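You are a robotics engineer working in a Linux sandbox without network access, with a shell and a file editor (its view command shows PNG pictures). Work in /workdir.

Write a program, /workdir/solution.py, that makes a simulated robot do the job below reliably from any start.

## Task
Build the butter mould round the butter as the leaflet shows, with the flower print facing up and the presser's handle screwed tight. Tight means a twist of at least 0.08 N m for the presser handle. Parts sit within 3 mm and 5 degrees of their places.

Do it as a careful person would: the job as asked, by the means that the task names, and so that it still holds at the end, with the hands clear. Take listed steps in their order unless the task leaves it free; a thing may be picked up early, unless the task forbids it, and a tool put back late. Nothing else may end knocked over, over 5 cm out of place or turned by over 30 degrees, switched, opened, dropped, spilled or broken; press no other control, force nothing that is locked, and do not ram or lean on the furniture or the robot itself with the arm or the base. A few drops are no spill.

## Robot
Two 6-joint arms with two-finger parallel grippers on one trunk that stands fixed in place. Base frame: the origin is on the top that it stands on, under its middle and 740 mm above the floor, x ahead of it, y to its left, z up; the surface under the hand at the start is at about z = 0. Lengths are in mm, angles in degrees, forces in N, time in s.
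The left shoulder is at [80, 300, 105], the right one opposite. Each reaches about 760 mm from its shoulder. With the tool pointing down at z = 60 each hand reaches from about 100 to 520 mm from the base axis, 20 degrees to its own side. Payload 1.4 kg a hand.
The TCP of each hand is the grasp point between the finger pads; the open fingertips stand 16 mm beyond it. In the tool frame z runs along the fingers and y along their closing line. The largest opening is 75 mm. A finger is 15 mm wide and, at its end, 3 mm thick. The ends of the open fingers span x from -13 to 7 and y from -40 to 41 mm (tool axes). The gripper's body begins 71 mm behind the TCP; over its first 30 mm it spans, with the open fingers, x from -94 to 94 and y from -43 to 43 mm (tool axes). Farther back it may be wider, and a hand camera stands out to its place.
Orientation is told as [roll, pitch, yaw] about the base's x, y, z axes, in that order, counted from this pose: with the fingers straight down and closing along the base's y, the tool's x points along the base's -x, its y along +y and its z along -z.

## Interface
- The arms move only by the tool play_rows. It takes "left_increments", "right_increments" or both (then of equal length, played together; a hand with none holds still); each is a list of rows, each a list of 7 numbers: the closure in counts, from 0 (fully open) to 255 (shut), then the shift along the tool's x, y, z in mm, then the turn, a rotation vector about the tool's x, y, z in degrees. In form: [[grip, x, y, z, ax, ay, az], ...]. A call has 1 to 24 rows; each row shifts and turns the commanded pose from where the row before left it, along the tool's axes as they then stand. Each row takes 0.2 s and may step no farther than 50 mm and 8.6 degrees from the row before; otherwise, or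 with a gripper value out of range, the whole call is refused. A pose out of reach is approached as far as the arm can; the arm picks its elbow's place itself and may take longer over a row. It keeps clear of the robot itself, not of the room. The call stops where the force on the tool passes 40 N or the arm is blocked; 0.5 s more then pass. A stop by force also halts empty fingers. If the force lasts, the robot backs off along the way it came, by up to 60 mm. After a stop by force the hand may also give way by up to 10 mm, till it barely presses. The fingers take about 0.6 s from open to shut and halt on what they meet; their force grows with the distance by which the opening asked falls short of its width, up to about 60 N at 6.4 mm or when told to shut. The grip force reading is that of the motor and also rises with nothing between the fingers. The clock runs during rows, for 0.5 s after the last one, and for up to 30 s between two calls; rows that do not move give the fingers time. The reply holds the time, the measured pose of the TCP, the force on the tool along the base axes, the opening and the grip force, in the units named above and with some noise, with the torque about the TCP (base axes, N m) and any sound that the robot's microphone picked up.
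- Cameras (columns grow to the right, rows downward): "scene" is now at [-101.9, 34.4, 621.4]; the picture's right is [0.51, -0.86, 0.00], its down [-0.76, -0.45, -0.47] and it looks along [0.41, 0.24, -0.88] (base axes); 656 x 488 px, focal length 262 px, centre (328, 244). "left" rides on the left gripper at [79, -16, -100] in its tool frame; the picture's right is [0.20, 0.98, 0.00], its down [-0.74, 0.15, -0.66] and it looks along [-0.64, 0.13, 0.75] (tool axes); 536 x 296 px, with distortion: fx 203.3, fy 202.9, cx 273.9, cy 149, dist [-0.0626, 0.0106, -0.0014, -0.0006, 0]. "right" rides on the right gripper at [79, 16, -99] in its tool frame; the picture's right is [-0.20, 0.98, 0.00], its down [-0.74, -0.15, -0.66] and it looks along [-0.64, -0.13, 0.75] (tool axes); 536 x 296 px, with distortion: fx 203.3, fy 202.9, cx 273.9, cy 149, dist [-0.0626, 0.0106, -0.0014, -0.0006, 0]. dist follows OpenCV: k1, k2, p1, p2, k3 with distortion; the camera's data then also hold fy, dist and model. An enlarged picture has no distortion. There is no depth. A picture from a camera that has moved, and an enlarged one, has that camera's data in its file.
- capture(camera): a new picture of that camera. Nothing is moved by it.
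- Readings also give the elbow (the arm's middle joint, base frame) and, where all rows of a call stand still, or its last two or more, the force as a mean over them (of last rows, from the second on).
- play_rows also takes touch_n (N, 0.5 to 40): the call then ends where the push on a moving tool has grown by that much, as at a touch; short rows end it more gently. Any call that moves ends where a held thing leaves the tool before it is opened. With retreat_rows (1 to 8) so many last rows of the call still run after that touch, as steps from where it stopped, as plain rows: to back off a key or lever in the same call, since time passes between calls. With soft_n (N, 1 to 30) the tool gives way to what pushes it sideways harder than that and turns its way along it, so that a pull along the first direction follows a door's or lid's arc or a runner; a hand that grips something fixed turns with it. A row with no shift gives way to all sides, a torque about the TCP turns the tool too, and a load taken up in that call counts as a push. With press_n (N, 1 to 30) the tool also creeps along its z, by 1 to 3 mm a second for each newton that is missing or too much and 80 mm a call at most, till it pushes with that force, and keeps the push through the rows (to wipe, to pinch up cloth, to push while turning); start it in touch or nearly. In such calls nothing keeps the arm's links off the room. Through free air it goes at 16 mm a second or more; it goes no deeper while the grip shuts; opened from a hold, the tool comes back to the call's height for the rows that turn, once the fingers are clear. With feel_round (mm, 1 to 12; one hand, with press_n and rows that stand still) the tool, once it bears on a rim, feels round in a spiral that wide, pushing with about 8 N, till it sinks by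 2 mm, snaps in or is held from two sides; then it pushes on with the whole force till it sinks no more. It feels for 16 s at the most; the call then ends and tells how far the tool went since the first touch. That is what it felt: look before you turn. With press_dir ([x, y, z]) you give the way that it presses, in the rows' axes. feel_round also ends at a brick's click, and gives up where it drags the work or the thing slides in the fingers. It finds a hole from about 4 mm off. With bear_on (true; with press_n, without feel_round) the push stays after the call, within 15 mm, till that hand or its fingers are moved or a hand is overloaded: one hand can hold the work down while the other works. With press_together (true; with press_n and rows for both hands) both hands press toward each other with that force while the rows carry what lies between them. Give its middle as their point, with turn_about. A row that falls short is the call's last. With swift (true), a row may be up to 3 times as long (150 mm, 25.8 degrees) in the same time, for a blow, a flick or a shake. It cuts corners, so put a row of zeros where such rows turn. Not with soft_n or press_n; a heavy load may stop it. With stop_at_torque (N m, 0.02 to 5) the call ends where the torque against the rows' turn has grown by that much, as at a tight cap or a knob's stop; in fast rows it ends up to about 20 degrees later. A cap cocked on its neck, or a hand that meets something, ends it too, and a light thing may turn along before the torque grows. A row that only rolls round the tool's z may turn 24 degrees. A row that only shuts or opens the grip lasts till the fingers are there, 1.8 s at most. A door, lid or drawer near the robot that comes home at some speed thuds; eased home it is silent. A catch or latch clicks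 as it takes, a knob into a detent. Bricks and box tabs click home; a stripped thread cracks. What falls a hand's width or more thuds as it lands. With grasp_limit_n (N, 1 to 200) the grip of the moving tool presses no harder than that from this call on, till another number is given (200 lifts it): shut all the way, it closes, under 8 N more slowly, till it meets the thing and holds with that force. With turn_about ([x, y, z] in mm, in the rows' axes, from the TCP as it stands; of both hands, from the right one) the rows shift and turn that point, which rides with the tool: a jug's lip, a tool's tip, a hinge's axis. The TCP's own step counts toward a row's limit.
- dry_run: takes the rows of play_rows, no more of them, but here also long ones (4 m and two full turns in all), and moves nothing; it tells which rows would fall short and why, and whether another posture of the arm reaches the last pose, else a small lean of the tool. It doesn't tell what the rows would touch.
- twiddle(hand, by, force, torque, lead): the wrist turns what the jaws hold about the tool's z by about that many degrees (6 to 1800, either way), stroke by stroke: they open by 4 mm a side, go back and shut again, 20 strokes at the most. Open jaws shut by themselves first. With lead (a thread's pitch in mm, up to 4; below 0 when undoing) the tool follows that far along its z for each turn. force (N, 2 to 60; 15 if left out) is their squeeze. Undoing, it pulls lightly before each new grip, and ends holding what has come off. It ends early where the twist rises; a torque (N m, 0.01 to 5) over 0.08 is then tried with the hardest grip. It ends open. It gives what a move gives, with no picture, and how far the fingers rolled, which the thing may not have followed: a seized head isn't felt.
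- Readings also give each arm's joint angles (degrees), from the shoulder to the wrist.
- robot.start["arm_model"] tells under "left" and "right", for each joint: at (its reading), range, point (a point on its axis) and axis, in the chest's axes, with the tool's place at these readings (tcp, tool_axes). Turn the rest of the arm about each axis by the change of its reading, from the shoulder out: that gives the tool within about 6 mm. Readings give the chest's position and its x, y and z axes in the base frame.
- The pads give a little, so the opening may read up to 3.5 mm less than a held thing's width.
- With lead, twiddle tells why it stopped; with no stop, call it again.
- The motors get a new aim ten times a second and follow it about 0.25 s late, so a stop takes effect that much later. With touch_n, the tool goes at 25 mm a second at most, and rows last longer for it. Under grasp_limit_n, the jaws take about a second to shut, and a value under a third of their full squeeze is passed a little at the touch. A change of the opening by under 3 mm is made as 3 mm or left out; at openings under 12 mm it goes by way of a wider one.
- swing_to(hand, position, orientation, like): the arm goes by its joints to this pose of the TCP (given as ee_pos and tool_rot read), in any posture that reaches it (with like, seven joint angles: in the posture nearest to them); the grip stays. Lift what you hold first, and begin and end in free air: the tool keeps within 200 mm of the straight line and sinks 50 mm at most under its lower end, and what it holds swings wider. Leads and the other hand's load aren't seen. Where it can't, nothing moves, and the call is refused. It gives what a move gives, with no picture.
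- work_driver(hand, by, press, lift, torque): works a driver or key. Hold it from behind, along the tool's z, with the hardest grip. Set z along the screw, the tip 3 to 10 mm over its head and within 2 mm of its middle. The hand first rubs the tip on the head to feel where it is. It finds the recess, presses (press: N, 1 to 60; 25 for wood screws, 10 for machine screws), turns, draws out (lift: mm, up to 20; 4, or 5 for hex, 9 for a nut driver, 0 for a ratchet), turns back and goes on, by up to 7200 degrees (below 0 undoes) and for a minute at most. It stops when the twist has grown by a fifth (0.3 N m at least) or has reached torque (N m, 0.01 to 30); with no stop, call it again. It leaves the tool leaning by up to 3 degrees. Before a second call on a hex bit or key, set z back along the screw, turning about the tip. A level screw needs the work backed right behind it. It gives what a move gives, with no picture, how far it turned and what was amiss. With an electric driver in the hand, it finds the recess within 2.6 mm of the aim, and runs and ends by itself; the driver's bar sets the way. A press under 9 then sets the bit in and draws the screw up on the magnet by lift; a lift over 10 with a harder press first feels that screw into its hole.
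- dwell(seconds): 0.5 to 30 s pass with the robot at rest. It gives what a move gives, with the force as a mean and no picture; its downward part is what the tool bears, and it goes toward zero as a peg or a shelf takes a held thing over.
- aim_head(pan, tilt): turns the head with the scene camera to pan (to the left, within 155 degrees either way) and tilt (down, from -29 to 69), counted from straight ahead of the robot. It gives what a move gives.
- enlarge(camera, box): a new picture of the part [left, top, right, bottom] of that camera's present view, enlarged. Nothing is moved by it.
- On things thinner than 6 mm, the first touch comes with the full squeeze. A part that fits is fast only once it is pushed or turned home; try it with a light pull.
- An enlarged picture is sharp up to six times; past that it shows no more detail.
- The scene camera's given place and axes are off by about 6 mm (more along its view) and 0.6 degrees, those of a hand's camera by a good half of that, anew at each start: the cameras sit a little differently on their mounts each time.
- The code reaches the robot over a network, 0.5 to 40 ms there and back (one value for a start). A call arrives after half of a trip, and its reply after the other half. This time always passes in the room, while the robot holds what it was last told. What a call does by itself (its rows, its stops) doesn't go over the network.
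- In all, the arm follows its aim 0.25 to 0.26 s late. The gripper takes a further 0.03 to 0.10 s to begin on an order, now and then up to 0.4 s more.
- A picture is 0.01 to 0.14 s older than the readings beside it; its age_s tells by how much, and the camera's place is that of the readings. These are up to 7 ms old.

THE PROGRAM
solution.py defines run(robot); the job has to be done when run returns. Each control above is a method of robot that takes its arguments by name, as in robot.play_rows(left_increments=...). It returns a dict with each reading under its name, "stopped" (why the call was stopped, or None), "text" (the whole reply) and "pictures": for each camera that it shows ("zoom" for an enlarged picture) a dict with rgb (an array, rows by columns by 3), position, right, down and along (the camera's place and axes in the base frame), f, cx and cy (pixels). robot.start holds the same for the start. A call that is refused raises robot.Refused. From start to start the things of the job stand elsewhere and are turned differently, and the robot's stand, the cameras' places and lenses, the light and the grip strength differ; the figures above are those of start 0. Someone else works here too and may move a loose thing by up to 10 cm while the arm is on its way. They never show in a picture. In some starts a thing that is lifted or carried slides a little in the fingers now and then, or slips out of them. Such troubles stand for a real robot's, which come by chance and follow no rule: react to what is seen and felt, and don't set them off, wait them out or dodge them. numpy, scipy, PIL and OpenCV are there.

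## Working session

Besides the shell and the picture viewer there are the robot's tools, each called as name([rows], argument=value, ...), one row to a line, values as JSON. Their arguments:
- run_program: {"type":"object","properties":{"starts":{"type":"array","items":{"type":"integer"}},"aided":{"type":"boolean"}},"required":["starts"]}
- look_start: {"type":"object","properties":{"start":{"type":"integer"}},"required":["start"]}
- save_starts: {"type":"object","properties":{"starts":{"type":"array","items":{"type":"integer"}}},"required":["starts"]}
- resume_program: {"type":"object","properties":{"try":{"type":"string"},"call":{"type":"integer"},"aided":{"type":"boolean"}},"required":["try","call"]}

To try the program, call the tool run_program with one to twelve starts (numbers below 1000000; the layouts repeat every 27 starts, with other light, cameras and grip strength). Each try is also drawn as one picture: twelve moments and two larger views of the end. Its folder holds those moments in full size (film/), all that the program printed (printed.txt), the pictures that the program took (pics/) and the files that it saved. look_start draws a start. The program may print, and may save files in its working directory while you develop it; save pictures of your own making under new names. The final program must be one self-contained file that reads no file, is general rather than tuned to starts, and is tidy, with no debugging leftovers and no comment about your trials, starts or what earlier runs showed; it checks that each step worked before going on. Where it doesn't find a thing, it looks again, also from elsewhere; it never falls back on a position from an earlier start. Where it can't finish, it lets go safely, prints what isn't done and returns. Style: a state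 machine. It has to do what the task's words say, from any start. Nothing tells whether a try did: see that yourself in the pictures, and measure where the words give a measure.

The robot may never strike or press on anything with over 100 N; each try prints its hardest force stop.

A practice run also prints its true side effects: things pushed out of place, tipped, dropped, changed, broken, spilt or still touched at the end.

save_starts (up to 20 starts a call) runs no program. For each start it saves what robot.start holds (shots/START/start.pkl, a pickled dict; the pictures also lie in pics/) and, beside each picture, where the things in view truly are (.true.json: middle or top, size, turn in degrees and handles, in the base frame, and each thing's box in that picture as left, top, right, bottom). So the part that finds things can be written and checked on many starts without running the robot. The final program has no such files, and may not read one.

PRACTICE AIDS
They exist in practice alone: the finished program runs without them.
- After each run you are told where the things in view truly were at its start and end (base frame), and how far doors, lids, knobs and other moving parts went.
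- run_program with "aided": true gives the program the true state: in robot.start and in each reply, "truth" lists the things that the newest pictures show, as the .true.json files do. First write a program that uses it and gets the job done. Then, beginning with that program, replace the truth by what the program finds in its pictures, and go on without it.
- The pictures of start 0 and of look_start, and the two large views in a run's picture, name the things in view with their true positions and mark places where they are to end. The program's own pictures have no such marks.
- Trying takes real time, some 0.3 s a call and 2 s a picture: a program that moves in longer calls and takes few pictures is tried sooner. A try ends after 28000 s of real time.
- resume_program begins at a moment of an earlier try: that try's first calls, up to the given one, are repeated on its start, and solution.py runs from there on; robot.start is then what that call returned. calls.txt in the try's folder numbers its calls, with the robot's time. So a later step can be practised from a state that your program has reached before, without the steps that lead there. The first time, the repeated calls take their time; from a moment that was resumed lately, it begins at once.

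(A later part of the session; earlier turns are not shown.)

```bash
cd /workdir; cat src/job.py
```

```text
# ---------------------------------------------------------------- the job

PARK = {"left": np.array([135.0, 55, 35, 28, 0, 0]), "right": np.array([-135.0, 55, 35, 28, 0, 0])}
OVERLOOK = [-15, 105, 80, 0, 0]
OTHER = {"left": "right", "right": "left"}
HANDLE_SQUEEZE = 18.0
TIGHT = 0.11
PATIENCE = 12


class Job:
    """The state machine: each state is a method that returns the next state, or raises a Setback."""

    def __init__(self, robot):
        self.robot = robot
        self.arms = {side: Arm(robot, side) for side in MOUNT}
        self.world = World(self.arms, robot.start)
        self.eyes = Eyes(robot, self.world)
        self.filled, self.trued, self.failed, self.twists = {}, set(), [], []
        self.leg = self.source = self.intent = self.trouble = self.gates = None
        self.setbacks = self.moves = self.progress = self.nudges = 0

    def run(self, state):
        while state:
            mark(self, state)
            try:
                state = state()
            except (Setback, self.robot.Refused) as trouble:
                trace("SETBACK", trouble)
                self.setbacks, self.trouble = self.setbacks + 1, trouble
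                state = self.recover if self.setbacks < PATIENCE else self.give_up

    # ---- helpers

    @property
    def arm(self):
        return self.arms[self.leg.side]

    @property
    def kind(self):
        return kind_of(self.leg.name)

    def carrying(self):
        return self.leg is not None and self.leg.name in self.world.children(self.leg.side)

    def gripping(self):
        narrowest, width = 0.7 * self.leg.grip.width, self.leg.grip.width
        return narrowest < self.arm.reading("opening") < width + 2.5 and self.arm.reading("finger_force") > 1

    def balls(self, side):
        held = [np.c_[apply(self.world.value[n], skin(kind_of(n))[:, :3]), skin(kind_of(n))[:, 3]]
                for n in self.world.children(side) if kind_of(n) in BULK]
        return np.concatenate([hand_balls(side, self.arms[side].reading("opening")), *held])

    def travel(self, side, q, speed=1.0):
        arm = self.arms[side]
        path = find_path(self.world, side, arm.q, q, self.balls(side))
        trace("travel", side, q, "none" if path is None else len(path))
        if path is None:
            raise Setback(f"the {side} arm has no clear way")
        arm.swing(path, speed)

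    def rise(self, height):
        """Lift the hand, a little aside where the robot's body is in the way."""
        world, side = self.world, self.leg.side
        paths = [np.array([above(world, side, shift(*h * aside) @ world.pose(side), h) for h in np.linspace(3, height, 5)])
                 for aside in np.r_[[[0, 0]], circle(0, 0, 0.25, 8), circle(0, 0, 0.5, 8)]]
        self.arm.follow(max(paths, key=lambda qs: min(own_gap(side, qs[1:], self.balls(side)).min(), 8)), 0.3)

    def hover(self, tool, height, speed):
        """Go over a pose of the tool; a hand whose camera leans under it is drawn back, as far as there is room, to see below."""
        world, side = self.world, self.leg.side
        back = -tool[:2, 2] * (tool[2, 0] < -0.45)
        qs = np.array([above(world, side, shift(*distance * back) @ tool, height) for distance in (80, 55, 30, 0)])
        self.travel(side, qs[np.argmax(np.minimum(Room(world).clearance(side, qs, self.balls(side)).min(1), 15))], speed)

    def parked(self, side):
        return np.abs(self.arms[side].q - PARK[side]).max() < 5

    def park(self, side):
        if not self.parked(side):
            self.travel(side, PARK[side])

    def gauge(self, side, place):
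        """Before an arm's first work, look over the table with its camera to learn how far its readings are off."""
        world, eyes = self.world, self.eyes
        offsets = np.array([*(eyes.middle(n) for n in ("base", "rack") if n in world.value), place]) - MOUNT[side]
        for x, y, _ in sorted(offsets, key=lambda offset: np.linalg.norm(offset) > 555) if side not in self.trued else []:
            self.travel(side, np.r_[np.clip(np.degrees(np.arctan2(y, x)), -60, 60), OVERLOOK])
            view = eyes.snap(side)
            good = eyes.true_up(view)
            show(self, view, "true up")
            if good:
                break
        self.trued.add(side)

    def seat(self, goal):
        """A part's place, going by how the mould really stands."""
        world, T = self.world, PLACES[goal]
        if kind_of(goal) in ("end", "yoke", "presser"):
            a, b = (apply(world.value[self.filled[side]] @ inv(PLACES[side]), [T[0, 3], PLACES[side][1, 3], 93])
                    for side in ("side A", "side B"))
            skew = np.degrees((b[0] - a[0]) / 64) if goal != "presser" else 0
            T = flat(*((a + b) / 2)[:2], skew) @ shift(-T[0, 3]) @ T
        if goal == "handle":
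            return world.pose("presser") @ shift(z=BULK["presser"][2])
        return world.pose("base") @ T

    def target(self):
        return self.seat(self.leg.goal) @ self.leg.place if self.leg.goal else self.leg.place

    def misplacement(self):
        """Shift and turn of the part from its target, in the target's axes."""
        return untwist(inv(self.target()) @ self.world.pose(self.leg.name))

    def pick_posture(self, height):
        """The posture that is this far back from the grip, along the fingers' way in."""
        leg, part = self.leg, self.source @ self.leg.spin
        way, skew = way_in(self.kind, part, leg.grip.T)[0], SKEW_OUT.get(self.kind) if np.isfinite(leg.grip.drop) else None
        return entering(self.world, leg.side, skew, shift(*height * (way - UP)) @ part, leg.grip.T, height)[0]

    def place_posture(self, height, offset=np.eye(4)):
        leg, skew = self.leg, SKEW_IN.get(self.kind) if self.leg.goal else None
        return entering(self.world, leg.side, skew, self.target() @ offset, inv(self.world.value[leg.name]), height)[0]

    def floor(self):
        """The height over its place at which a part is let go, so that the fingers touch nothing below."""
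        leg = self.leg
        tips = apply(inv(self.world.value[leg.name]), hand_balls(leg.side, leg.grip.width)[:TIPS, :3])
        deeper = BULK[self.kind][2] - leg.grip.depth - tips[:, 2].min()
        return np.clip(leg.grip.drop + deeper * (leg.grip.drop > 1 or self.kind == "end"), 0, max(GATES[self.kind][-1] - 3, 0))

    def watch(self):
        """Look at the carried part and the mould together, as a whole and close up."""
        leg, eyes, world = self.leg, self.eyes, self.world
        if not self.gripping():
            raise Setback(f"the {leg.name} has left the fingers")
        views = eyes.views(leg.side, leg.name)
        if leg.goal:
            eyes.note_mould(views)
        eyes.note_held(views, leg.name)
        show(self, views, "watch")
        trace("watch", self.misplacement(), "in hand", untwist(world.value[leg.name] @ leg.spin @ leg.grip.T))

    def close(self):
        """Grip firmly; the butter is held by an opening just under its width, which squeezes it with a few newtons."""
        arm, width = self.arm, self.leg.grip.width
        if self.kind != "butter":
            return arm.shut(HANDLE_SQUEEZE if self.kind == "handle" else 200)
        for opening in width - np.array([1.9, 2.5, 3.1]):
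            arm.open(width + 3)
            arm.open(opening, 4)
            trace("butter", opening, arm.reading("opening"), arm.reading("finger_force"))
            if arm.reading("finger_force") > 2:
                break

    def astray(self, goal, name):
        """How far a part is from a place, as a share of what the job allows; a side board has to be upright for the yokes."""
        kind, middle = kind_of(name), shift(z=BULK[kind_of(name)][2] / 2)
        T = inv(PLACES[goal] @ middle) @ self.world.value[name] @ middle
        off = min((untwist(T @ turn("z", spin)) for spin in SPINS.get(kind, [0, 180])), key=np.linalg.norm)
        trace("  off", name, off) if np.linalg.norm(off) < 20 else 0
        return max(np.linalg.norm(off[:3]) / 3, np.linalg.norm(off[3:]) / (3 if kind == "side" else 5))

    def take_stock(self):
        """Which places are filled, going by where the parts were last seen; what is shut in by later parts has to stay."""
        world = self.world
        filled = {goal: name for goal, name in self.filled.items() if name in world.value and shut_in(world, name)}
        for goal in PLACES:
            leeway = (0.6 if goal == "butter" and goal not in self.filled else 1) + 0.1 * self.setbacks
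            for name in world.children("base"):
                if kind_of(name) == kind_of(goal) and self.astray(goal, name) < leeway:
                    filled[goal] = name
        self.filled = filled

    # ---- states: getting ready

    def wake(self):
        """Raise each hand, find its camera's true place by its fingers, and swing the arm out of the head's view."""
        for side, arm in self.arms.items():
            raised = np.array([-np.sign(MOUNT[side][1]) * 10, -5, 85, 20, 0, 0])
            arm.swing([arm.q - [0, 35, 0, 0, 0, 0], raised])
            for opening in (75, 25):
                arm.open(opening)
                view = self.eyes.snap(side)
                self.eyes.note(view, side, tries=2, least=0.3)
                show(self, view, "fingers")
            trace("lens", side, untwist(inv(self.eyes.mount[side]) @ self.world.value[side + " camera"]))
            arm.swing([np.r_[PARK[side][0], raised[1:]], PARK[side]])
        return self.survey

    def survey(self):
        for side in MOUNT:
            self.park(side)
        self.eyes.survey()
        self.take_stock()
        return self.choose

    def choose(self):
        """Plan the next move for the first step of the leaflet that is not done."""
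        world = self.world
        wanting = [goal for goal in PLACES if goal not in self.filled]
        if not wanting:
            return self.finish
        kind = kind_of(wanting[0])
        names = [n for n in world.things() if kind_of(n) == kind and n not in self.filled.values()]
        names, held = [n for n in names if world.parent[n] == "base"] or names, None
        if self.carrying():
            names, held = [self.leg.name], self.leg.grip._replace(T=inv(world.value[self.leg.name]))
        elif self.eyes.missing():
            return self.rummage
        if not names or "base" not in world.value:
            return self.scout
        goals = {goal: self.seat(goal) for goal in wanting if kind_of(goal) == kind}
        leg = choose_leg(world, names, goals, self.leg and self.leg.side, self.eyes.bare, self.failed, held)
        self.moves += 1
        if leg is None or self.moves > 3 * PATIENCE:
            raise Setback(f"the hands cannot bring the {kind} to its place")
        self.leg = leg._replace(place=inv(goals[leg.goal]) @ leg.place) if leg.goal else leg
        trace("LEG", leg.name, leg.side, leg.goal, "lean", np.degrees(np.arctan2(-leg.grip.T[2, 0], -leg.grip.T[2, 2])), leg.grip.T[:3, 3], leg.cost, leg.place[:3, 3], leg.grip.width)
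        if held:
            return self.carry
        if not self.parked(OTHER[leg.side]):
            self.park(OTHER[leg.side])
        return self.approach if leg.side in self.trued else self.true_up

    def true_up(self):
        self.gauge(self.leg.side, self.eyes.middle(self.leg.name))
        return self.choose

    # ---- states: moving a part

    def approach(self):
        """Bring the hand over the part and find it with the hand's camera."""
        leg, world = self.leg, self.world
        self.source = world.pose(leg.name)
        self.intent = self.pick_posture(0)
        way, sunk = way_in(self.kind, self.source @ leg.spin, leg.grip.T)
        self.arm.open(leg.grip.width + leg.grip.slack)
        self.hover(shift(*sunk * way) @ self.source @ leg.spin @ leg.grip.T, 70, 1.0)
        view = self.eyes.snap(leg.side)
        found = self.eyes.take_in(view, leg.name)
        show(self, view, "approach")
        if not found:
            self.eyes.lose(leg.name, self.setbacks > 0)
            raise Setback(f"the {leg.name} is gone")
        moved = untwist(inv(self.source) @ world.pose(leg.name))
        if np.abs(moved).max() > 15:
            raise Setback(f"the {leg.name} has been moved")
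        return self.grasp

    def grasp(self):
        """Look again from close by, come down round the part, grip it and lift it clear."""
        leg, world, arm, kind = self.leg, self.world, self.arm, self.kind
        self.source = world.pose(leg.name)
        sunk = way_in(kind, self.source @ leg.spin, leg.grip.T)[1]
        self.travel(leg.side, self.pick_posture(sunk + 12), 0.7)
        views = [self.eyes.snap(leg.side), self.eyes.snap(leg.side, apply(self.source @ leg.spin, leg.grip.T[:3, 3]), 80)]
        seen = self.eyes.recheck(views, leg.name, [(world.value[leg.name], spread([4, 3, 2.5, 1, 1, 2]), 0.1)], 1)
        show(self, views, "grasp")
        if not seen:
            raise Setback(f"the {leg.name} is not under the hand")
        if leg.goal and kind == "side" and np.abs(self.misplacement()[:3]).max() < 3:
            return self.straighten
        self.source = world.pose(leg.name)
        arm.follow([self.pick_posture(h) for h in np.linspace(sunk + 6, 3, 4)], 0.3)
        arm.follow([self.pick_posture(0.7)], 0.1)
        off = untwist(inv(world.pose(leg.side)) @ self.source @ leg.spin @ leg.grip.T)
        self.close()
        trace("grasp", off, arm.reading("opening"), arm.reading("finger_force"))
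        if not self.gripping():
            arm.open(leg.grip.width + leg.grip.slack)
            raise Setback(f"the fingers missed the {leg.name}")
        lift, on_stud = max(entry_of(world, leg.name) + CLEAR, 20), world.parent[leg.name] == "presser"
        nominal = inv(leg.spin @ leg.grip.T)
        doubt = [1.5, 0.5, 1.5, 4, 4, 4] if kind == "handle" else [1.2, 0.3, 1.2, 0.6, 1.5, 0.6]
        world.put(leg.name, twist(off * [1, 0, 1, 0, 1, 0]) @ nominal, spread(doubt, inv(nominal)), leg.side)
        if on_stud:
            return self.screw
        arm.follow([self.pick_posture(h) for h in np.linspace(2, lift, 4)], 0.25)
        return self.carry

    def straighten(self):
        """A side board that leans in its slot is drawn upright by closing the fingers lightly round where it belongs."""
        leg, world, arm = self.leg, self.world, self.arm
        self.source = self.target()
        arm.open(50)
        arm.follow([self.pick_posture(h) for h in np.linspace(leg.grip.depth + 10, 4, 5)], 0.2)
        arm.open(0, 12, 4)
        world.put(leg.name, inv(world.pose(leg.side)) @ self.source, seated("side"), leg.side)
        return self.release

    def carry(self):
        leg, world, kind = self.leg, self.world, self.kind
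        self.gates = list(GATES[kind]) if leg.goal else [0]
        self.intent = self.place_posture(leg.grip.drop if leg.goal else 0)
        aside = shift(y=20) if leg.goal and kind == "side" else np.eye(4)
        self.hover(self.target() @ aside @ inv(world.value[leg.name]), self.gates[0] + 35, 0.7)
        if not self.gripping():
            raise Setback(f"the {leg.name} has left the fingers")
        view, expected = self.eyes.snap(leg.side), self.target()
        if leg.goal and not (self.eyes.take_in(view, "base") or self.eyes.take_in(self.eyes.close_up("base"), "base")):
            raise Setback("the base is not under the hand")
        show(self, view, "carry")
        if np.abs(untwist(inv(expected) @ self.target())).max() > 15:
            raise Setback("the base has been moved")
        return self.line_up if leg.goal else self.set_down

    def set_down(self):
        arm = self.arm
        arm.follow([self.place_posture(12)], 0.4)
        self.watch()
        arm.follow([self.place_posture(h) for h in (6, 2)], 0.15)
        arm.follow([self.place_posture(-2)], 0.08, free=False)
        trace("down", self.misplacement())
        return self.release

    def line_up(self):
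        """Come down to just over the next gate, by sight."""
        arm, gate = self.arm, self.gates[0]
        if self.misplacement()[2] > gate + 25:
            arm.follow([self.place_posture(gate + 14, shift(y=5 if self.kind == "side" else 0))], 0.4)
        self.watch()
        for height in (7, 3, 3, 3, 3):
            for _ in range(3):
                arm.follow([self.place_posture(gate + height)], 0.1, free=gate == GATES[self.kind][0])
                trace("  fk ", self.misplacement(), arm.aim - arm.q)
                if np.hypot(*self.misplacement()[:2]) < 0.2 * height:
                    break
            self.watch()
            if height == 3 and np.hypot(*self.misplacement()[:2]) < 0.9:
                break
        return self.release if self.kind == "butter" else self.push

    def push(self):
        """Press the part lightly through the gate, feeling round if it bears on the rim."""
        leg, arm, gate = self.leg, self.arm, self.gates[0]
        depth, through = max(gate - 7, self.floor() - 2), max(gate - 2.5, self.floor() + 1.5)
        bias = np.zeros(2)
        for size in (0, 1.0, 2.0, 3.0):
            if size:
                phases = np.arange(21) * np.pi / 3
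                heights = gate + np.interp(phases, [2, 10], [2.5, -3.5])
                arm.play(arm.leading([self.place_posture(h, shift(*bias + size * np.sin([a / 3, a]))) for h, a in zip(heights, phases)]))
            arm.follow([self.place_posture(h, shift(*bias)) for h in np.linspace(gate + (-3.5 if size else 1), depth, 3)], 0.06, free=False)
            trace("pushed", size, self.misplacement(), arm.reading("force"))
            if self.misplacement()[2] > through:
                bias = np.clip(bias - 0.7 * self.misplacement()[:2], -2, 2)
                self.watch()
            if self.misplacement()[2] <= through:
                break
        else:
            raise Setback(f"the {leg.name} does not go in")
        self.gates.pop(0)
        if self.kind == "handle":
            self.twists = []
            return self.screw
        floor = self.gates[0] + 10 if self.gates else self.floor()
        if depth > floor:
            arm.follow([self.place_posture(h) for h in np.linspace(depth, floor, 6)], 0.2, free=False)
        if self.gates:
            return self.line_up
        self.watch()
        return self.release

    def release(self):
        leg, world, arm, kind = self.leg, self.world, self.arm, self.kind
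        hold, T = inv(world.value[leg.name]), world.pose(leg.name)
        if kind != "butter":
            arm.relax()
            trace("  relaxed", untwist(inv(T) @ world.pose(leg.name))[:3])
            arm.shut(8)
        arm.open(leg.grip.width + 3.5, force=8)
        trace("  opened", untwist(inv(T) @ world.pose(leg.name))[:3], arm.reading("opening"))
        arm.open(leg.grip.width + (7 if leg.grip.width < 20 and leg.goal else min(leg.grip.slack, 14)))
        if leg.goal:
            x, y, _, _, _, yaw = self.misplacement() * (kind == "butter")
            world.put(leg.name, inv(world.pose("base")) @ self.target() @ flat(x, y, yaw), seated(kind), "base")
        else:
            self.eyes.stand(leg.name, shift(*(T - leg.place)[:2, 3]) @ leg.place, (3, 3, 3))
        skew, (way, sunk) = SKEW_IN.get(kind) if leg.goal else None, way_in(kind, T, hold)
        arm.follow([entering(world, leg.side, skew, shift(*h * (way - UP) * (not leg.goal)) @ T, hold, h)[0]
                    for h in np.linspace(2, sunk + 10, 4)], 0.25)
        return self.check

    def check(self):
        """See from two heights that the part sits where it belongs, and that those before it still do."""
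        leg, world, eyes, seen = self.leg, self.world, self.eyes, set()
        for height in (0, 55):
            if height:
                self.rise(height)
            views = eyes.views(leg.side, leg.name, 90 + height)
            if leg.goal:
                seen |= eyes.note_mould(views, leg.name)
            elif eyes.weigh(views, leg.name, 1) > 0.4:
                seen.add(leg.name)
            show(self, views, "check")
        trace("CHECK", leg.name, leg.name in seen, self.misplacement())
        if leg.name not in seen:
            eyes.lose(leg.name)
            raise Setback(f"the {leg.name} is not where it was put")
        self.take_stock()
        if leg.goal and leg.goal not in self.filled:
            raise Setback(f"the {leg.name} does not sit right")
        if len(self.filled) > self.progress:
            self.progress, self.setbacks, self.moves, self.failed = len(self.filled), 0, 0, []
        return self.choose

    # ---- states: the handle

    def tight(self):
        """Whether the last two steps of turning met clearly more twist than those before."""
        return len(self.twists) > 1 and min(self.twists[-2:]) > min(np.median(self.twists), 0.09) + TIGHT

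    def screw(self):
        """Turn the handle clockwise round the mould's middle, step by step, as far as the wrist goes or till it is tight."""
        world, arm, side = self.world, self.arm, self.leg.side
        height, axis = self.misplacement()[2], apply(world.pose("base"), PLACES["handle"][:3, 3])
        tool = pose(self.target()[:3, :3], axis + (height + (-2.5 if height > 8 else 0.5)) * UP) @ inv(world.value["handle"])
        for _ in range(2):
            arm.follow([world.joints_for(side, tool)], 0.1, free=False)
        for angle in range(10, max(screw_sweep(world, side, tool, axis, -2), 20) + 1, 10):
            arm.play(arm.leading(world.joints_for(side, about(axis, [5 - angle, -angle]) @ tool)), slipping=True)
            self.twists.append(arm.reading("torque")[2])
            if self.tight():
                break
        trace("stroke", height, angle, np.int_(100 * np.array(self.twists[-angle // 10:])), arm.reading("force"), arm.reading("finger_force"), (world.pose("handle")[:3, 3] - axis))
        arm.relax()
        arm.open(52)
        world.put("handle", shift(z=BULK["presser"][2] + height), spread([0.3, 0.3, 1.5, 1, 1, 0]), "presser")
        world.put("presser", PLACES["presser"], spread([1.5, 1.2, 0.2, 0.3, 0.3, 1.5]), "base")
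        return self.regrip

    def regrip(self):
        """Swing the open fingers back round the handle, see how it sits, and grip it anew unless it is tight and central."""
        world, eyes, arm, side = self.world, self.eyes, self.arm, self.leg.side
        spins, grips = turn("z", np.arange(0, 360, 10.0)), [grip for grip in GRIPS["handle"] if grip.T[2, 2] < -0.7]
        stud, axis = self.seat("handle"), self.seat("handle")[:3, 3]
        tools = stud @ shift(z=self.misplacement()[2]) @ spins[:, None] @ np.array([grip.T for grip in grips])
        k, g = np.unravel_index((screw_sweep(world, side, tools, axis) - 250 * tools[..., 2, 2]).argmax(), tools.shape[:2])
        now = world.pose(side)
        back = wrap(yaw_of(tools[k, g]) - yaw_of(now) - 90) + 90
        path = [about(axis, back * t) @ blend(now, about(axis, -back) @ tools[k, g], t) for t in np.linspace(0.1, 1, 10)]
        arm.follow(world.joints_for(side, np.array(path)), 0.8)
        views = eyes.views(side, "handle", 90)
        eyes.note_mould(views, "presser")
        seen = eyes.weigh(views, "handle", 1) > 0.35
        show(self, views, "regrip")
        if not seen:
            eyes.lose("handle")
            raise Setback("the handle has come off the stud")
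        self.leg = self.leg._replace(grip=grips[g], spin=np.eye(4), place=spins[k])
        height, aside = self.misplacement()[2], np.hypot(*world.value["presser"][:2, 3])
        trace("regrip", height, "lean", np.degrees(np.arccos(-grips[g].T[2, 2])), back, self.tight(), untwist(world.value["presser"]))
        if self.tight() and height < 2.5:
            self.nudges += 1
            if aside < 1.6 + 0.3 * self.nudges:
                self.filled["handle"] = "handle"
                self.rise(45)
                return self.choose
        elif self.tight() or len(self.twists) > 250:
            self.twists = []
            raise Setback("the handle does not screw down")
        arm.follow([world.joints_for(side, self.target() @ shift(z=height) @ grips[g].T)], 0.1)
        off = untwist(inv(world.pose(side)) @ self.target() @ shift(z=height) @ grips[g].T)
        self.close()
        world.put("handle", twist(off * [1, 0, 1, 0, 1, 0]) @ inv(grips[g].T), spread([0.5] * 6), side)
        return self.screw

    # ---- states: after a setback, and the end

    def recover(self):
        """Get the hand clear, take stock of what it holds, and doubt what has been seen."""
        leg, world = self.leg, self.world
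        if leg is None:
            return self.survey
        if self.intent is not None:
            self.failed.append((leg.side, self.intent))
            self.intent = None
        if self.carrying() and not self.gripping():
            self.eyes.lose(leg.name)
        if not self.carrying() and self.arm.reading("opening") > 4 and self.arm.reading("finger_force") > 1:
            self.arm.open(self.arm.reading("opening") + 8, 3, 8)
        world.loosen(leg.side, spread(2 * SLACK))
        if world.pose(leg.side)[2, 3] < 230 and not self.parked(leg.side):
            self.rise(50)
        return self.choose if self.carrying() else self.survey

    def rummage(self):
        """Find a part that has fallen, however it lies: with the head and, from two sides, with a hand."""
        world, eyes, name = self.world, self.eyes, self.eyes.missing()[0]
        (place, reach), span = eyes.lost[name], 2 * BULK[kind_of(name)][0]
        eyes.widen(name)
        for side in MOUNT:
            self.park(side)
        clues, hunch = [eyes.clues(eyes.snap("scene", place, 2 * reach + span), name)], place
        seats = [world.pose("base") @ T for goal, T in PLACES.items() if kind_of(goal) == kind_of(name) and "base" in world.value]
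        for look in range(3):
            poses = Rummage(world, kind_of(name), clues, hunch, 90 if look else reach).poses(seats)
            hunch, before = (poses[0] @ centre(kind_of(name)))[:3, 3], hunch
            trace("RUMMAGE", name, look, hunch)
            if look and np.linalg.norm(hunch - before) < 60 * look:
                break
            side, clues = lookout(world, MOUNT, hunch, 0)[0], clues[:1]
            self.park(OTHER[side])
            self.gauge(side, hunch)
            self.arms[side].open(75)
            for aside in (-70, 70):
                self.travel(*lookout(world, [side], hunch, aside))
                clues.append(eyes.clues(eyes.snap(side), name))
        views = [eyes.snap(side), eyes.snap(side, hunch, span + 70)]
        found = eyes.adopt(views, name, poses)
        show(self, views[1], "rummage")
        if not found:
            raise Setback(f"the {name} is not to be found")
        self.take_stock()
        return self.choose

    def scout(self):
        """Look for what is missing from elsewhere: with each hand, and with the head turned and the arms out of its way."""
        world, eyes = self.world, self.eyes
        known = len(world.value)
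        for side in MOUNT:
            self.park(OTHER[side])
            for heading in np.sign(MOUNT[side][1]) * np.array([110, 60, 10, -40]):
                self.travel(side, np.r_[heading, OVERLOOK])
                for view in (eyes.snap("scene"), eyes.anchor(eyes.snap(side))):
                    eyes.discover(view, self.setbacks > 0)
                if len(world.value) > known:
                    return self.survey
        raise Setback("a part is nowhere in sight")

    def finish(self):
        for side in MOUNT:
            self.park(side)
        print("The mould is built and its handle is tight.")

    def give_up(self):
        """Put back what is held, take the hands away and tell what is not done."""
        print(f"Not done: {', '.join(goal for goal in PLACES if goal not in self.filled) or 'parking'} ({self.trouble}).")
        steps = []
        if self.carrying() and self.gripping():
            if np.abs(self.misplacement()[:3]).max() > 15:
                self.leg = self.leg._replace(goal=None, place=self.source)
                steps += [self.carry, self.set_down]
            steps += [self.arm.touch_down, self.release]
        for step in steps + [partial(self.park, side) for side in MOUNT]:
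            with suppress(Setback, self.robot.Refused):
                step()


def run(robot):
    job = Job(robot)
    job.run(job.wake)
```

```bash
cd /workdir; cat src/eyes.py src/arm.py
```

```text
# ---------------------------------------------------------------- looking

LOOSE = ["leaflet", "crock", "bowl", "base", "rack", "butter", "saucer", "plate", "presser", "yoke 1", "yoke 2", "handle"]
SCENERY = {"leaflet": 0.3, "crock": 0.3, "bowl": 0.25, "saucer": 0.6}


def seated(kind):
    """The play that a part has in its place."""
    return spread([0.8, 0.6, 0.2, 1.2 if BULK[kind][1] < 10 else 0.2, 0.2, 0.7])


def shut_in(world, name):
    """Whether later parts hold this one in its place."""
    kinds = [kind_of(n) for n in world.things() if world.parent[n] in ("base", "presser")]
    later, count = {"plate": ("butter", 1), "butter": ("side", 2), "side": ("yoke", 2), "end": ("presser", 1),
                    "yoke": ("presser", 1)}.get(kind_of(name), ("handle", 1))
    return kinds.count(later) >= count


def credible(sighting, least):
    return sighting.support > least and sighting.amount > 8 and sighting.surprise < 30


class Eyes:
    """Takes pictures and brings the world up to date with them."""

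    def __init__(self, robot, world):
        self.robot, self.world = robot, world
        self.lens = {camera: View(picture) for camera, picture in robot.start["pictures"].items()}
        self.mount = {side: world.value[side + " camera"] for side in world.arms}
        self.table, self.lost, self.fallen = None, {}, set()

    def snap(self, camera, at=None, span=None):
        """A picture; given a place, one enlarged to show about that many mm round it."""
        if at is None:
            reply = self.robot.capture(camera=camera)
        else:
            lens = self.lens[camera]
            lens.T = self.world.pose(camera + " camera")
            depth = max((at - lens.T[:3, 3]) @ lens.T[:3, 2], 50.0)
            half = lens.size / 2 * np.clip(span * lens.f / depth / lens.size[1], 1 / 6, 0.9)
            middle = np.clip(lens.project(at), half, lens.size - half)
            reply = self.robot.enlarge(camera=camera, box=np.r_[middle - half, middle + half].round().tolist())
        view = View(reply["pictures"][camera if at is None else "zoom"])
        if camera == "scene":
            self.world.value["head"] = view.T
        else:
            self.world.arms[camera].q = inverse(camera, view.T @ inv(self.mount[camera]))
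        view.camera = camera + " camera"
        view.T = self.world.pose(view.camera)
        return view

    def middle(self, name):
        return apply(self.world.pose(name), [0, 0, BULK[kind_of(name)][2] / 2])

    def close_up(self, name):
        return self.snap("scene", self.middle(name), 2.2 * BULK[kind_of(name)][0] + 90)

    def note(self, view, name, tries=0, whole=False, least=0.45):
        """Believe a thing's fit if it is good and about where it was expected."""
        s = self.world.sight(view, name, tries, self.world.children(name) if whole else ())
        trace(" note", view.camera[0], name, s.support, s.weakest, int(s.amount), s.surprise, s.move, credible(s, least))
        if credible(s, least):
            self.world.believe(s)
        return credible(s, least)

    def weigh(self, views, name, tries):
        """Fit a part to these pictures in turn, and tell how well the outcome agrees with all of them."""
        for view in views:
            self.note(view, name, tries, least=0.35)
        sightings = [self.world.sight(view, name, 0) for view in views]
        weights = np.array([min(s.amount, 40) for s in sightings])
        return (weights @ [(s.support + s.weakest) / 2 for s in sightings] + 0.38 * 10) / (weights.sum() + 10)

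    def recheck(self, views, name, guesses, tries=0):
        """Fit a part where it is thought to be, unless another guess (pose, covariance, handicap) fits clearly better."""
        world = self.world
        before = world.saved()
        outcomes = [(self.weigh(views, name, tries), world.saved())]
        for (T, cov, handicap), order in itertools.product(guesses, (views, views[::-1])):
            if max(outcome[0] for outcome in outcomes) + handicap < 0.7:
                world.restore(before)
                world.put(name, T, cov, world.parent[name])
                outcomes.append((self.weigh(order, name, 4) - handicap, world.saved()))
        best = max(outcomes, key=lambda outcome: outcome[0])
        world.restore((best if best[0] > 0.35 else outcomes[0])[1])
        trace(" MISHAP" if np.abs(untwist(inv(before[0][name]) @ world.value[name])).max() > 2.5 else " no mishap", name, np.array([o[0] for o in outcomes]), untwist(inv(before[0][name]) @ world.value[name]))
        return best[0] > 0.35

    def note_held(self, views, name):
        world, T = self.world, self.world.value[name]
        world.loosen(name, spread([0.3, 0, 0.3, 0, 0.3, 0], inv(T)))
        return self.recheck(views, name, [(T, spread([3, 0.3, 3, 0.5, 4, 0.5], inv(T)), 0.12)])

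    def note_mould(self, views, latest=None):
        """Fit the base and the parts on it, of which the latest and the side boards may be askew; returns those that were seen."""
        world = self.world
        world.loosen("base", spread([0.2, 0.2, 0, 0, 0, 0.1]))
        if not any(sum(self.note(view, "base", 1, whole, 0.4) for view in views) for whole in (False, True)):
            raise Setback("the base has been moved")
        seen = set()
        for name in world.children("base"):
            kind, T = kind_of(name), world.value[name]
            guesses = [(nearest_place(kind, T), seated(kind), 0.06)]
            if name == latest or kind == "side" and not shut_in(world, name):
                guesses.append((T, spread([1, 1, 3, 6, 1.5, 0.5] if kind == "side" else [2, 2, 4, 3, 3, 3]), 0.15))
            elif kind in ("plate", "butter"):
                self.note(views[0], name)
                continue
            world.loosen(name, spread([0.1, 0.1, 0, 0.3, 0, 0]))
            if self.recheck(views, name, guesses):
                seen.add(name)
        return seen

    def views(self, side, name, span=75):
        """Pictures of a part from a hand, as a whole and close up, and from the head."""
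        return [self.snap(side), self.snap(side, self.middle(name), span), self.snap("scene", self.middle(name), 210)]

    def in_view(self, view):
        """The things on the table that a hand's camera faces, the largest first."""
        world = self.world
        return [n for n in LOOSE if n in world.value and world.parent[n] is None and n not in SCENERY and self.faces(view, n)]

    def true_up(self, view):
        """Learn how far an arm's readings are off from all things in view together, so that no moved one misleads."""
        world, names = self.world, self.in_view(view)
        if names:
            s = world.sight(view, names[0], 4, names[1:] + [child for n in names for child in world.children(n)])
            trace("true_up", names, s.support, int(s.amount), s.surprise, s.move)
            if s.support > 0.3 and s.amount > 40:
                world.believe(s._replace(after=s.after + 0.02 * s.before))
                return sum(self.note(view, n, 1, True) for n in names) > 0
        return False

    def anchor(self, view, leaving=None):
        """Learn where a hand's camera is from the known things that it shows."""
        for name in self.in_view(view):
            if name != leaving:
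                self.note(view, name, 3, True)
        view.T = self.world.pose(view.camera)
        return view

    def take_in(self, view, wanted):
        """Fit what stands in a view; look round for the wanted thing if it is not where it was."""
        world = self.world
        wanted = world.parent[wanted] or wanted
        self.anchor(view, wanted)
        if self.note(view, wanted, 3, True) or world.children(wanted) and self.note(view, wanted, 3):
            return True
        if world.parent[wanted] or world.sight(view, wanted, 0).amount < 12:
            return False
        before, T = world.saved(), world.pose(wanted)
        self.stand(wanted, T, (14, 14, 8))
        if self.note(view, wanted, 4, True, 0.55) or self.search(view, wanted, [levelled(kind_of(wanted), T)], T[:3, 3], 150):
            return True
        world.restore(before)
        return False

    def faces(self, view, name):
        offset = apply(inv(view.T), self.middle(name))
        return 50 < offset[2] < 500 and view.covers(view.project(self.middle(name)), 15)

    def bare(self, points):
        """Whether the head saw nothing but table at these points."""
        return lookup(self.table.maps["table"], self.table.project(points)[None]).mean() > 0.93

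    def on_table(self, points):
        columns, rows = np.clip(self.table.project(points * [1, 1, 0]), 0, self.table.size - 1).astype(int).T
        return self.table.maps["top"][rows, columns] > 0.5

    def stand(self, name, T, doubt=(8, 8, 7)):
        """Suppose a thing at rest on the table."""
        kind, (x, y, yaw) = kind_of(name), doubt
        height, lean = {"handle": (0.7, 2.0), "butter": (2.0, 0.3)}.get(kind, (0.2, 0.1))
        middle = apply(T, [0, 0, BULK[kind][2] / 2])
        self.world.put(name, T, spread([x, y, height, lean, lean, yaw], inv(T) @ shift(*middle)))

    def holed(self, view, name):
        """Whether a plate shows the dark pin holes of the print plate."""
        world, eye, ratios = self.world, view.T[:3, 3], [1.0]
        for x in (-42, 42):
            points = apply(world.pose(name), np.c_[np.r_[circle(x, 0, 2, 8), circle(x, 0, 9, 8)], np.full(16, BULK[name][2])])
            if np.median(world.surroundings(view, [name]).cast(eye, points - eye)[0]) > 0.99:
                hole, rim = np.median(lookup(view.colour, view.project(points).reshape(2, 8, 2))[..., 0], 1)
                ratios.append(hole / max(rim, 1))
        return min(ratios) < 0.68

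    def identify(self, view, name, T, rest):
        """Put a thing at a place that its colour suggests, and tell how well its edges bear that out."""
        kind, world = kind_of(name), self.world
        stubby = np.ptp(apply(rest, corners(kind))[:, :2], axis=0).max() < 80
        trials, doubt = [], (5, 5, 15) if stubby else (8, 8, 7)
        for yaw in range(0, 360, 45 if stubby else 180 if kind in ("rack", "side", "yoke") else 360):
            self.stand(name, T @ turn("z", yaw) @ rest, doubt)
            trials.append((world.sight(view, name, 1 if stubby else 3, world.children(name)), yaw))
        s, yaw = max(trials, key=lambda trial: trial[0].support * np.sqrt(trial[0].amount))
        self.stand(name, T @ turn("z", yaw) @ rest, doubt)
        size = np.sum(BULK[kind]) * view.f / np.linalg.norm(self.middle(name) - view.T[:3, 3])
        world.believe(s)
        view.T = world.pose(view.camera)
        good = s.amount > 0.15 * size and s.surprise < 40
        if kind in ("plate", "presser"):
            good &= self.holed(view, name) == (kind == "plate")
        trace("identify", name, T[:2, 3], s.support, s.weakest, s.amount / size, s.surprise, good)
        return s.support * good

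    def search(self, view, name, rests, around=np.zeros(3), reach=np.inf):
        """Find a thing that rests on the table in one of these ways, in this view and within reach of a place."""
        kind, world = kind_of(name), self.world
        leaving = [name, *world.children(name)]
        hidden = cover(view, [apply(world.pose(n), corners(kind_of(n))) for n in world.things()
                              if n not in leaving and (kind_of(n), kind) != ("saucer", "butter")] + world.limb_corners())

        def possible(places):
            return (np.linalg.norm((places - around)[:, :2], axis=1) < reach) & (self.on_table(places) | (kind in SCENERY))

        if not hasattr(view, "maps"):
            view.maps = colour_maps(view)
        spots = [(*found, rest) for rest in rests for found in spot(kind, outline(kind, rest), view, hidden, 6, possible)]
        before = world.saved()
        outcomes = [(0.45, before)]
        for score, T, rest in sorted(spots, key=lambda found: -found[0]):
            if score < SCENERY.get(kind, 0.25) or outcomes[-1][0] > 0.7:
                break
            if kind in SCENERY:
                self.stand(name, T)
                return True
            world.restore(before)
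            close = self.snap("scene", T[:3, 3] + 20 * UP, 2.2 * BULK[kind][0] + 90) if view.camera == "scene camera" else view
            outcomes.append((self.identify(close, name, T, rest), world.saved()))
        best = max(outcomes, key=lambda outcome: outcome[0])
        world.restore(best[1])
        return best is not outcomes[0]

    def lose(self, name, fallen=True):
        """Forget a thing's pose; a part is then looked for round where it was, lying any way if it may have fallen."""
        if kind_of(name) in GATES:
            self.lost[name] = self.middle(name) * [1, 1, 0] + 20 * UP, 150
            (self.fallen.add if fallen else self.fallen.discard)(name)
        self.world.forget(name)

    def missing(self):
        return [name for name in self.lost if name not in self.world.value]

    def widen(self, name):
        """Look farther afield next time, and in the end all over the table."""
        place, reach = self.lost.pop(name)
        if reach < 400:
            self.lost[name] = place, 2 * reach
        else:
            self.fallen.discard(name)

    def refit(self, view, name):
        """Whether a thing is still where it was; a board may have been jolted, so that it leans."""
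        world, T = self.world, self.world.value[name]
        guesses = [(T, spread([3, 0.7, 0.3, 6, 0.3, 0.5]), 0.04)] if kind_of(name) in ("side", "end") else []
        if world.parent[name] is None:
            world.loosen(name, spread([1, 1, 0, 0, 0, 0], inv(T)))
        return self.recheck([view], name, guesses, 2)

    def unfastened(self):
        """The things that may have moved, base and rack before what they hold."""
        world = self.world
        names = [n for n in world.things() if n not in SCENERY and not (world.parent[n] in ("base", "presser") and shut_in(world, n))]
        return sorted(names, key=lambda n: world.parent[n] is not None)

    def review(self, wide):
        """Lose what the head no longer sees where it was; base and rack are looked for with all that they hold."""
        world = self.world
        for name in self.unfastened():
            if self.refit(self.close_up(name), name):
                continue
            trace("review: gone", name)
            if world.children(name):
                self.search(wide, name, [USUAL_REST.get(name, np.eye(4))])
            else:
                self.lose(name, world.parent[name] is not None)

    def clues(self, view, name):
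        """What a view tells of a lost part, once the boards that it may have jolted are fitted anew."""
        self.anchor(view)
        for other in self.unfastened():
            if kind_of(other) in ("side", "end") and view.covers(view.project(self.middle(other))):
                self.refit(view, other)
        return Clues(self.world, view, kind_of(name))

    def lay(self, name, T):
        """Suppose a part at this pose; it belongs to the mould if it is in, or on the way into, one of its places there."""
        world, kind = self.world, kind_of(name)
        parent = "presser" if kind == "handle" else "base"
        if parent in world.value:
            own = inv(world.pose("base")) @ T
            x, y, z, *turns = untwist(inv(nearest_place(kind, own)) @ own)
            if np.hypot(x, y) < 8 and -5 < z < max(GATES[kind][0], 5) and np.linalg.norm(turns) < 20:
                return world.put(name, inv(world.pose(parent)) @ T, spread([2] * 6, centre(kind)), parent)
        world.put(name, T, spread([2.5] * 6, centre(kind)))

    def adopt(self, views, name, poses):
        """Believe the one of these poses, either way round, that close views bear out best; tells whether it is good enough."""
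        world, kind, outcomes, tried = self.world, kind_of(name), [], []
        before, middle = world.saved(), centre(kind_of(name))
        for T in poses:
            if len(tried) > 2 or any(np.linalg.norm((T @ middle - U @ middle)[:3, 3]) < 4 for U in tried):
                continue
            tried.append(T)
            for flipped in T @ middle @ FLIPS @ inv(middle):
                world.restore(before)
                self.lay(name, flipped)
                agreement = self.weigh(views, name, 1)
                sightings = [world.sight(view, name, 0) for view in views]
                outcomes.append((sum((s.support - 0.4) * s.amount for s in sightings), agreement, world.saved()))
        _, agreement, best = max(outcomes, key=lambda outcome: outcome[0])
        world.restore(best if agreement > 0.42 else before)
        trace("adopt", name, agreement, np.array([o[0] for o in outcomes]).round())
        if agreement > 0.42:
            self.lay(name, self.right_way_up(views[-1], name))
            self.weigh(views, name, 0)
        return agreement > 0.42

    def right_way_up(self, view, name):
        """Among the poses in which a part has the same outline, the most upright; the print plate's flower tells its top."""
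        kind, middle = kind_of(name), centre(kind_of(name))
        alike = turn("x", np.arange(0, 360, 90)) if kind == "butter" else FLIPS[:2 if kind in ("end", "plate") else 1]
        T = max(self.world.pose(name) @ middle @ alike @ inv(middle), key=lambda U: U[2, 2])
        if kind == "plate":
            facing = T if apply(inv(T), view.T[:3, 3])[2] > 6 else T @ middle @ FLIPS[1] @ inv(middle)
            light = lookup(view.colour, view.project(apply(facing, grid(range(-30, 31), range(-12, 13), [12])))[None])[..., 0]
            trace("flower", np.percentile(light, 10) / np.percentile(light, 75))
            return facing if np.percentile(light, 10) < 0.8 * np.percentile(light, 75) else facing @ middle @ FLIPS[1] @ inv(middle)
        return T

    def discover(self, view, any_way=False):
        """Search a view for all that is not known yet."""
        world = self.world
        for name in LOOSE + list(IN_RACK) * any_way:
            kind = kind_of(name)
            if name in world.value or name in self.fallen or kind in SCENERY and view is not self.table:
                continue
            if name == "rack":
                for board in sorted(IN_RACK.keys() - world.value.keys()):
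                    world.put(board, IN_RACK[board], spread([2, 0.6, 0.2, 1, 0.1, 0.3]), "rack")
            if not self.search(view, name, [USUAL_REST.get(kind, np.eye(4))] + (toppled(kind) if any_way and kind in GATES else [])):
                world.forget(name)

    def survey(self):
        """Look over the table with the head: is all still where it was, and where is what is not known yet?"""
        view = self.snap("scene")
        view.maps = colour_maps(view)
        if self.table is None:
            view.maps["top"] = table_top(view, cover(view, self.world.limb_corners()))
            self.table = view
        self.review(view)
        self.discover(view)


# ---------------------------------------------------------------- driving an arm

class Setback(Exception):
    """A step has not worked."""


class Arm:
    """One arm: what it is told, where it reads, and how far its soft joints trail their aim."""

    def __init__(self, robot, side):
        self.robot, self.side, self.reply = robot, side, robot.start
        self.q = inverse(side, tool_pose(robot.start, side))
        self.aim, self.way, self.grip, self.adrift = self.q.copy(), np.zeros(6), 0, False
        self.lag = np.c_[np.zeros(6), DRAG]
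        self.lag_cov = np.array([np.diag([d, 0.4 * d]) ** 2 for d in DRAG])

    def reading(self, name):
        return self.reply[f"{self.side}_{name}"]

    def rows(self, aims, longest=np.inf, widest=np.inf):
        poses, rows = forward(self.side, np.r_[[self.aim], aims]), []
        for A, B in zip(poses, poses[1:]):
            step = untwist(inv(A) @ B)
            parts = int(max(np.linalg.norm(step[:3]) / longest, np.linalg.norm(step[3:]) / widest)) + 1
            stops = [blend(A, B, k / parts) for k in range(parts + 1)]
            rows += [[self.grip, *untwist(inv(a) @ b).tolist()] for a, b in zip(stops, stops[1:])]
        return rows

    def play(self, aims, slipping=False, **options):
        """A row to each set of joint angles; where the fingers are expected to slip, that is no setback."""
        aims = np.minimum(aims, HIGH - 0.1)
        rows = self.rows(aims, 49, 8.5)
        for first in range(0, len(rows), 24):
            self.reply = self.robot.play_rows(**{self.side + "_increments": rows[first:first + 24]}, **options)
            self.q = inverse(self.side, tool_pose(self.reply, self.side))
            if self.reply["stopped"]:
                self.aim, self.way = self.q, np.zeros(6)
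                if slipping and "left the tool" in self.reply["stopped"]:
                    return
                raise Setback(f"the {self.side} arm stopped: {self.reply['stopped']}")
            if "out of reach" in self.reply["text"]:
                self.aim, self.way, self.adrift = self.q + self.lag[:, 0], np.zeros(6), True
                if np.linalg.norm((forward(self.side, self.aim) - forward(self.side, aims[-1]))[:3, 3]) < 5:
                    return
                raise Setback(f"the {self.side} arm fell short")
        self.aim = aims[-1]

    def take_aim(self):
        """After a row has fallen short, tell the arm anew where to be, so that the next rows start from a known pose."""
        T = forward(self.side, self.aim) @ inv(DOWN)
        with suppress(self.robot.Refused):
            self.reply = self.robot.swing_to(hand=self.side, position=T[:3, 3].tolist(), like=list(self.reading("joint angles")),
                                             orientation=Rotation.from_matrix(T[:3, :3]).as_euler("xyz", degrees=True).tolist())
            self.q, self.adrift = inverse(self.side, tool_pose(self.reply, self.side)), False

    def leading(self, path):
        """Aims that lie ahead of the path by each joint's sag and friction."""
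        aims, anchor = [], self.q.copy()
        for q in path:
            moves = np.abs(q - anchor) > 0.15 * DRAG
            self.way = np.where(moves, np.sign(q - anchor), self.way)
            anchor = np.where(moves, q, anchor)
            aims.append(q + self.lag[:, 0] + self.way * self.lag[:, 1])
        return aims

    def follow(self, path, speed=1.0, free=True):
        """Ease along joint angles; a move through free air also teaches the joints' lag."""
        path = np.r_[[self.q], path]
        poses = forward(self.side, path)
        steps = np.array([untwist(inv(A) @ B) for A, B in zip(poses, poses[1:])])
        cost = np.maximum(np.linalg.norm(steps[:, :3], axis=1) / 40, np.linalg.norm(steps[:, 3:], axis=1) / 7) / speed
        along = np.r_[0, np.cumsum(cost + 1e-9)]
        count = np.arange(int(along[-1] + 2.2))
        pace = np.cumsum(np.minimum(np.minimum(count + 1, count[::-1] + 0.6) / 2.5, 1.0))
        rows = np.stack([np.interp(pace / pace[-1] * along[-1], along, joint) for joint in path.T], 1)
        before = self.q
        self.play(self.leading(rows))
        if free:
            self.learn(before)

    def learn(self, before):
        travel = min(np.linalg.norm(self.q - before) / 40, 1.5)
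        for j in range(6):
            self.lag_cov[j] += np.diag([0.6, 0.2]) ** 2 * DRAG[j] ** 2 * (travel ** 2 + 0.02)
            h = np.array([1.0, self.way[j]])
            short = self.aim[j] - self.q[j] - h @ self.lag[j]
            if abs(self.q[j] - before[j]) > 0.15 * DRAG[j] or short * self.way[j] > 0:
                gain = self.lag_cov[j] @ h / (h @ self.lag_cov[j] @ h + (0.15 * DRAG[j]) ** 2)
                self.lag[j] += gain * short
                self.lag_cov[j] -= np.outer(gain, h @ self.lag_cov[j])
        self.lag[:, 1] = np.clip(self.lag[:, 1], 0.2 * DRAG, 2.5 * DRAG)

    def swing(self, stops, speed=1.0):
        """Through sets of joint angles, straight in the joints."""
        stops = [self.q, *stops]
        self.follow(np.concatenate([between(a, b, 3.0)[1:] for a, b in zip(stops, stops[1:])]), speed)
        if self.adrift:
            self.take_aim()

    def touch_down(self):
        """Go straight down till what is held meets something."""
        T = forward(self.side, self.aim)
        self.play([inverse(self.side, shift(z=-drop) @ T) for drop in np.arange(2, max(T[2, 3], 3), 10)], touch_n=6)

    def relax(self):
        """Stop pressing: aim at where the arm is."""
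        self.way = np.zeros(6)
        self.play([self.q + self.lag[:, 0]])

    def open(self, opening, rows=1, force=200):
        self.grip = int(np.clip(round(255 * (1 - opening / 75)), 0, 255))
        self.play([self.aim] * rows, True, grasp_limit_n=force)

    def shut(self, force):
        self.open(0, 3, force)


def folded(q):
    return np.r_[q[0], -10, 90, 35, 0, q[5]]


def between(a, b, step):
    return np.linspace(a, b, int(np.abs(np.subtract(b, a)).max() / step) + 2)


DRAG = np.array([0.3, 0.7, 0.7, 0.5, 0.5, 0.5])
```

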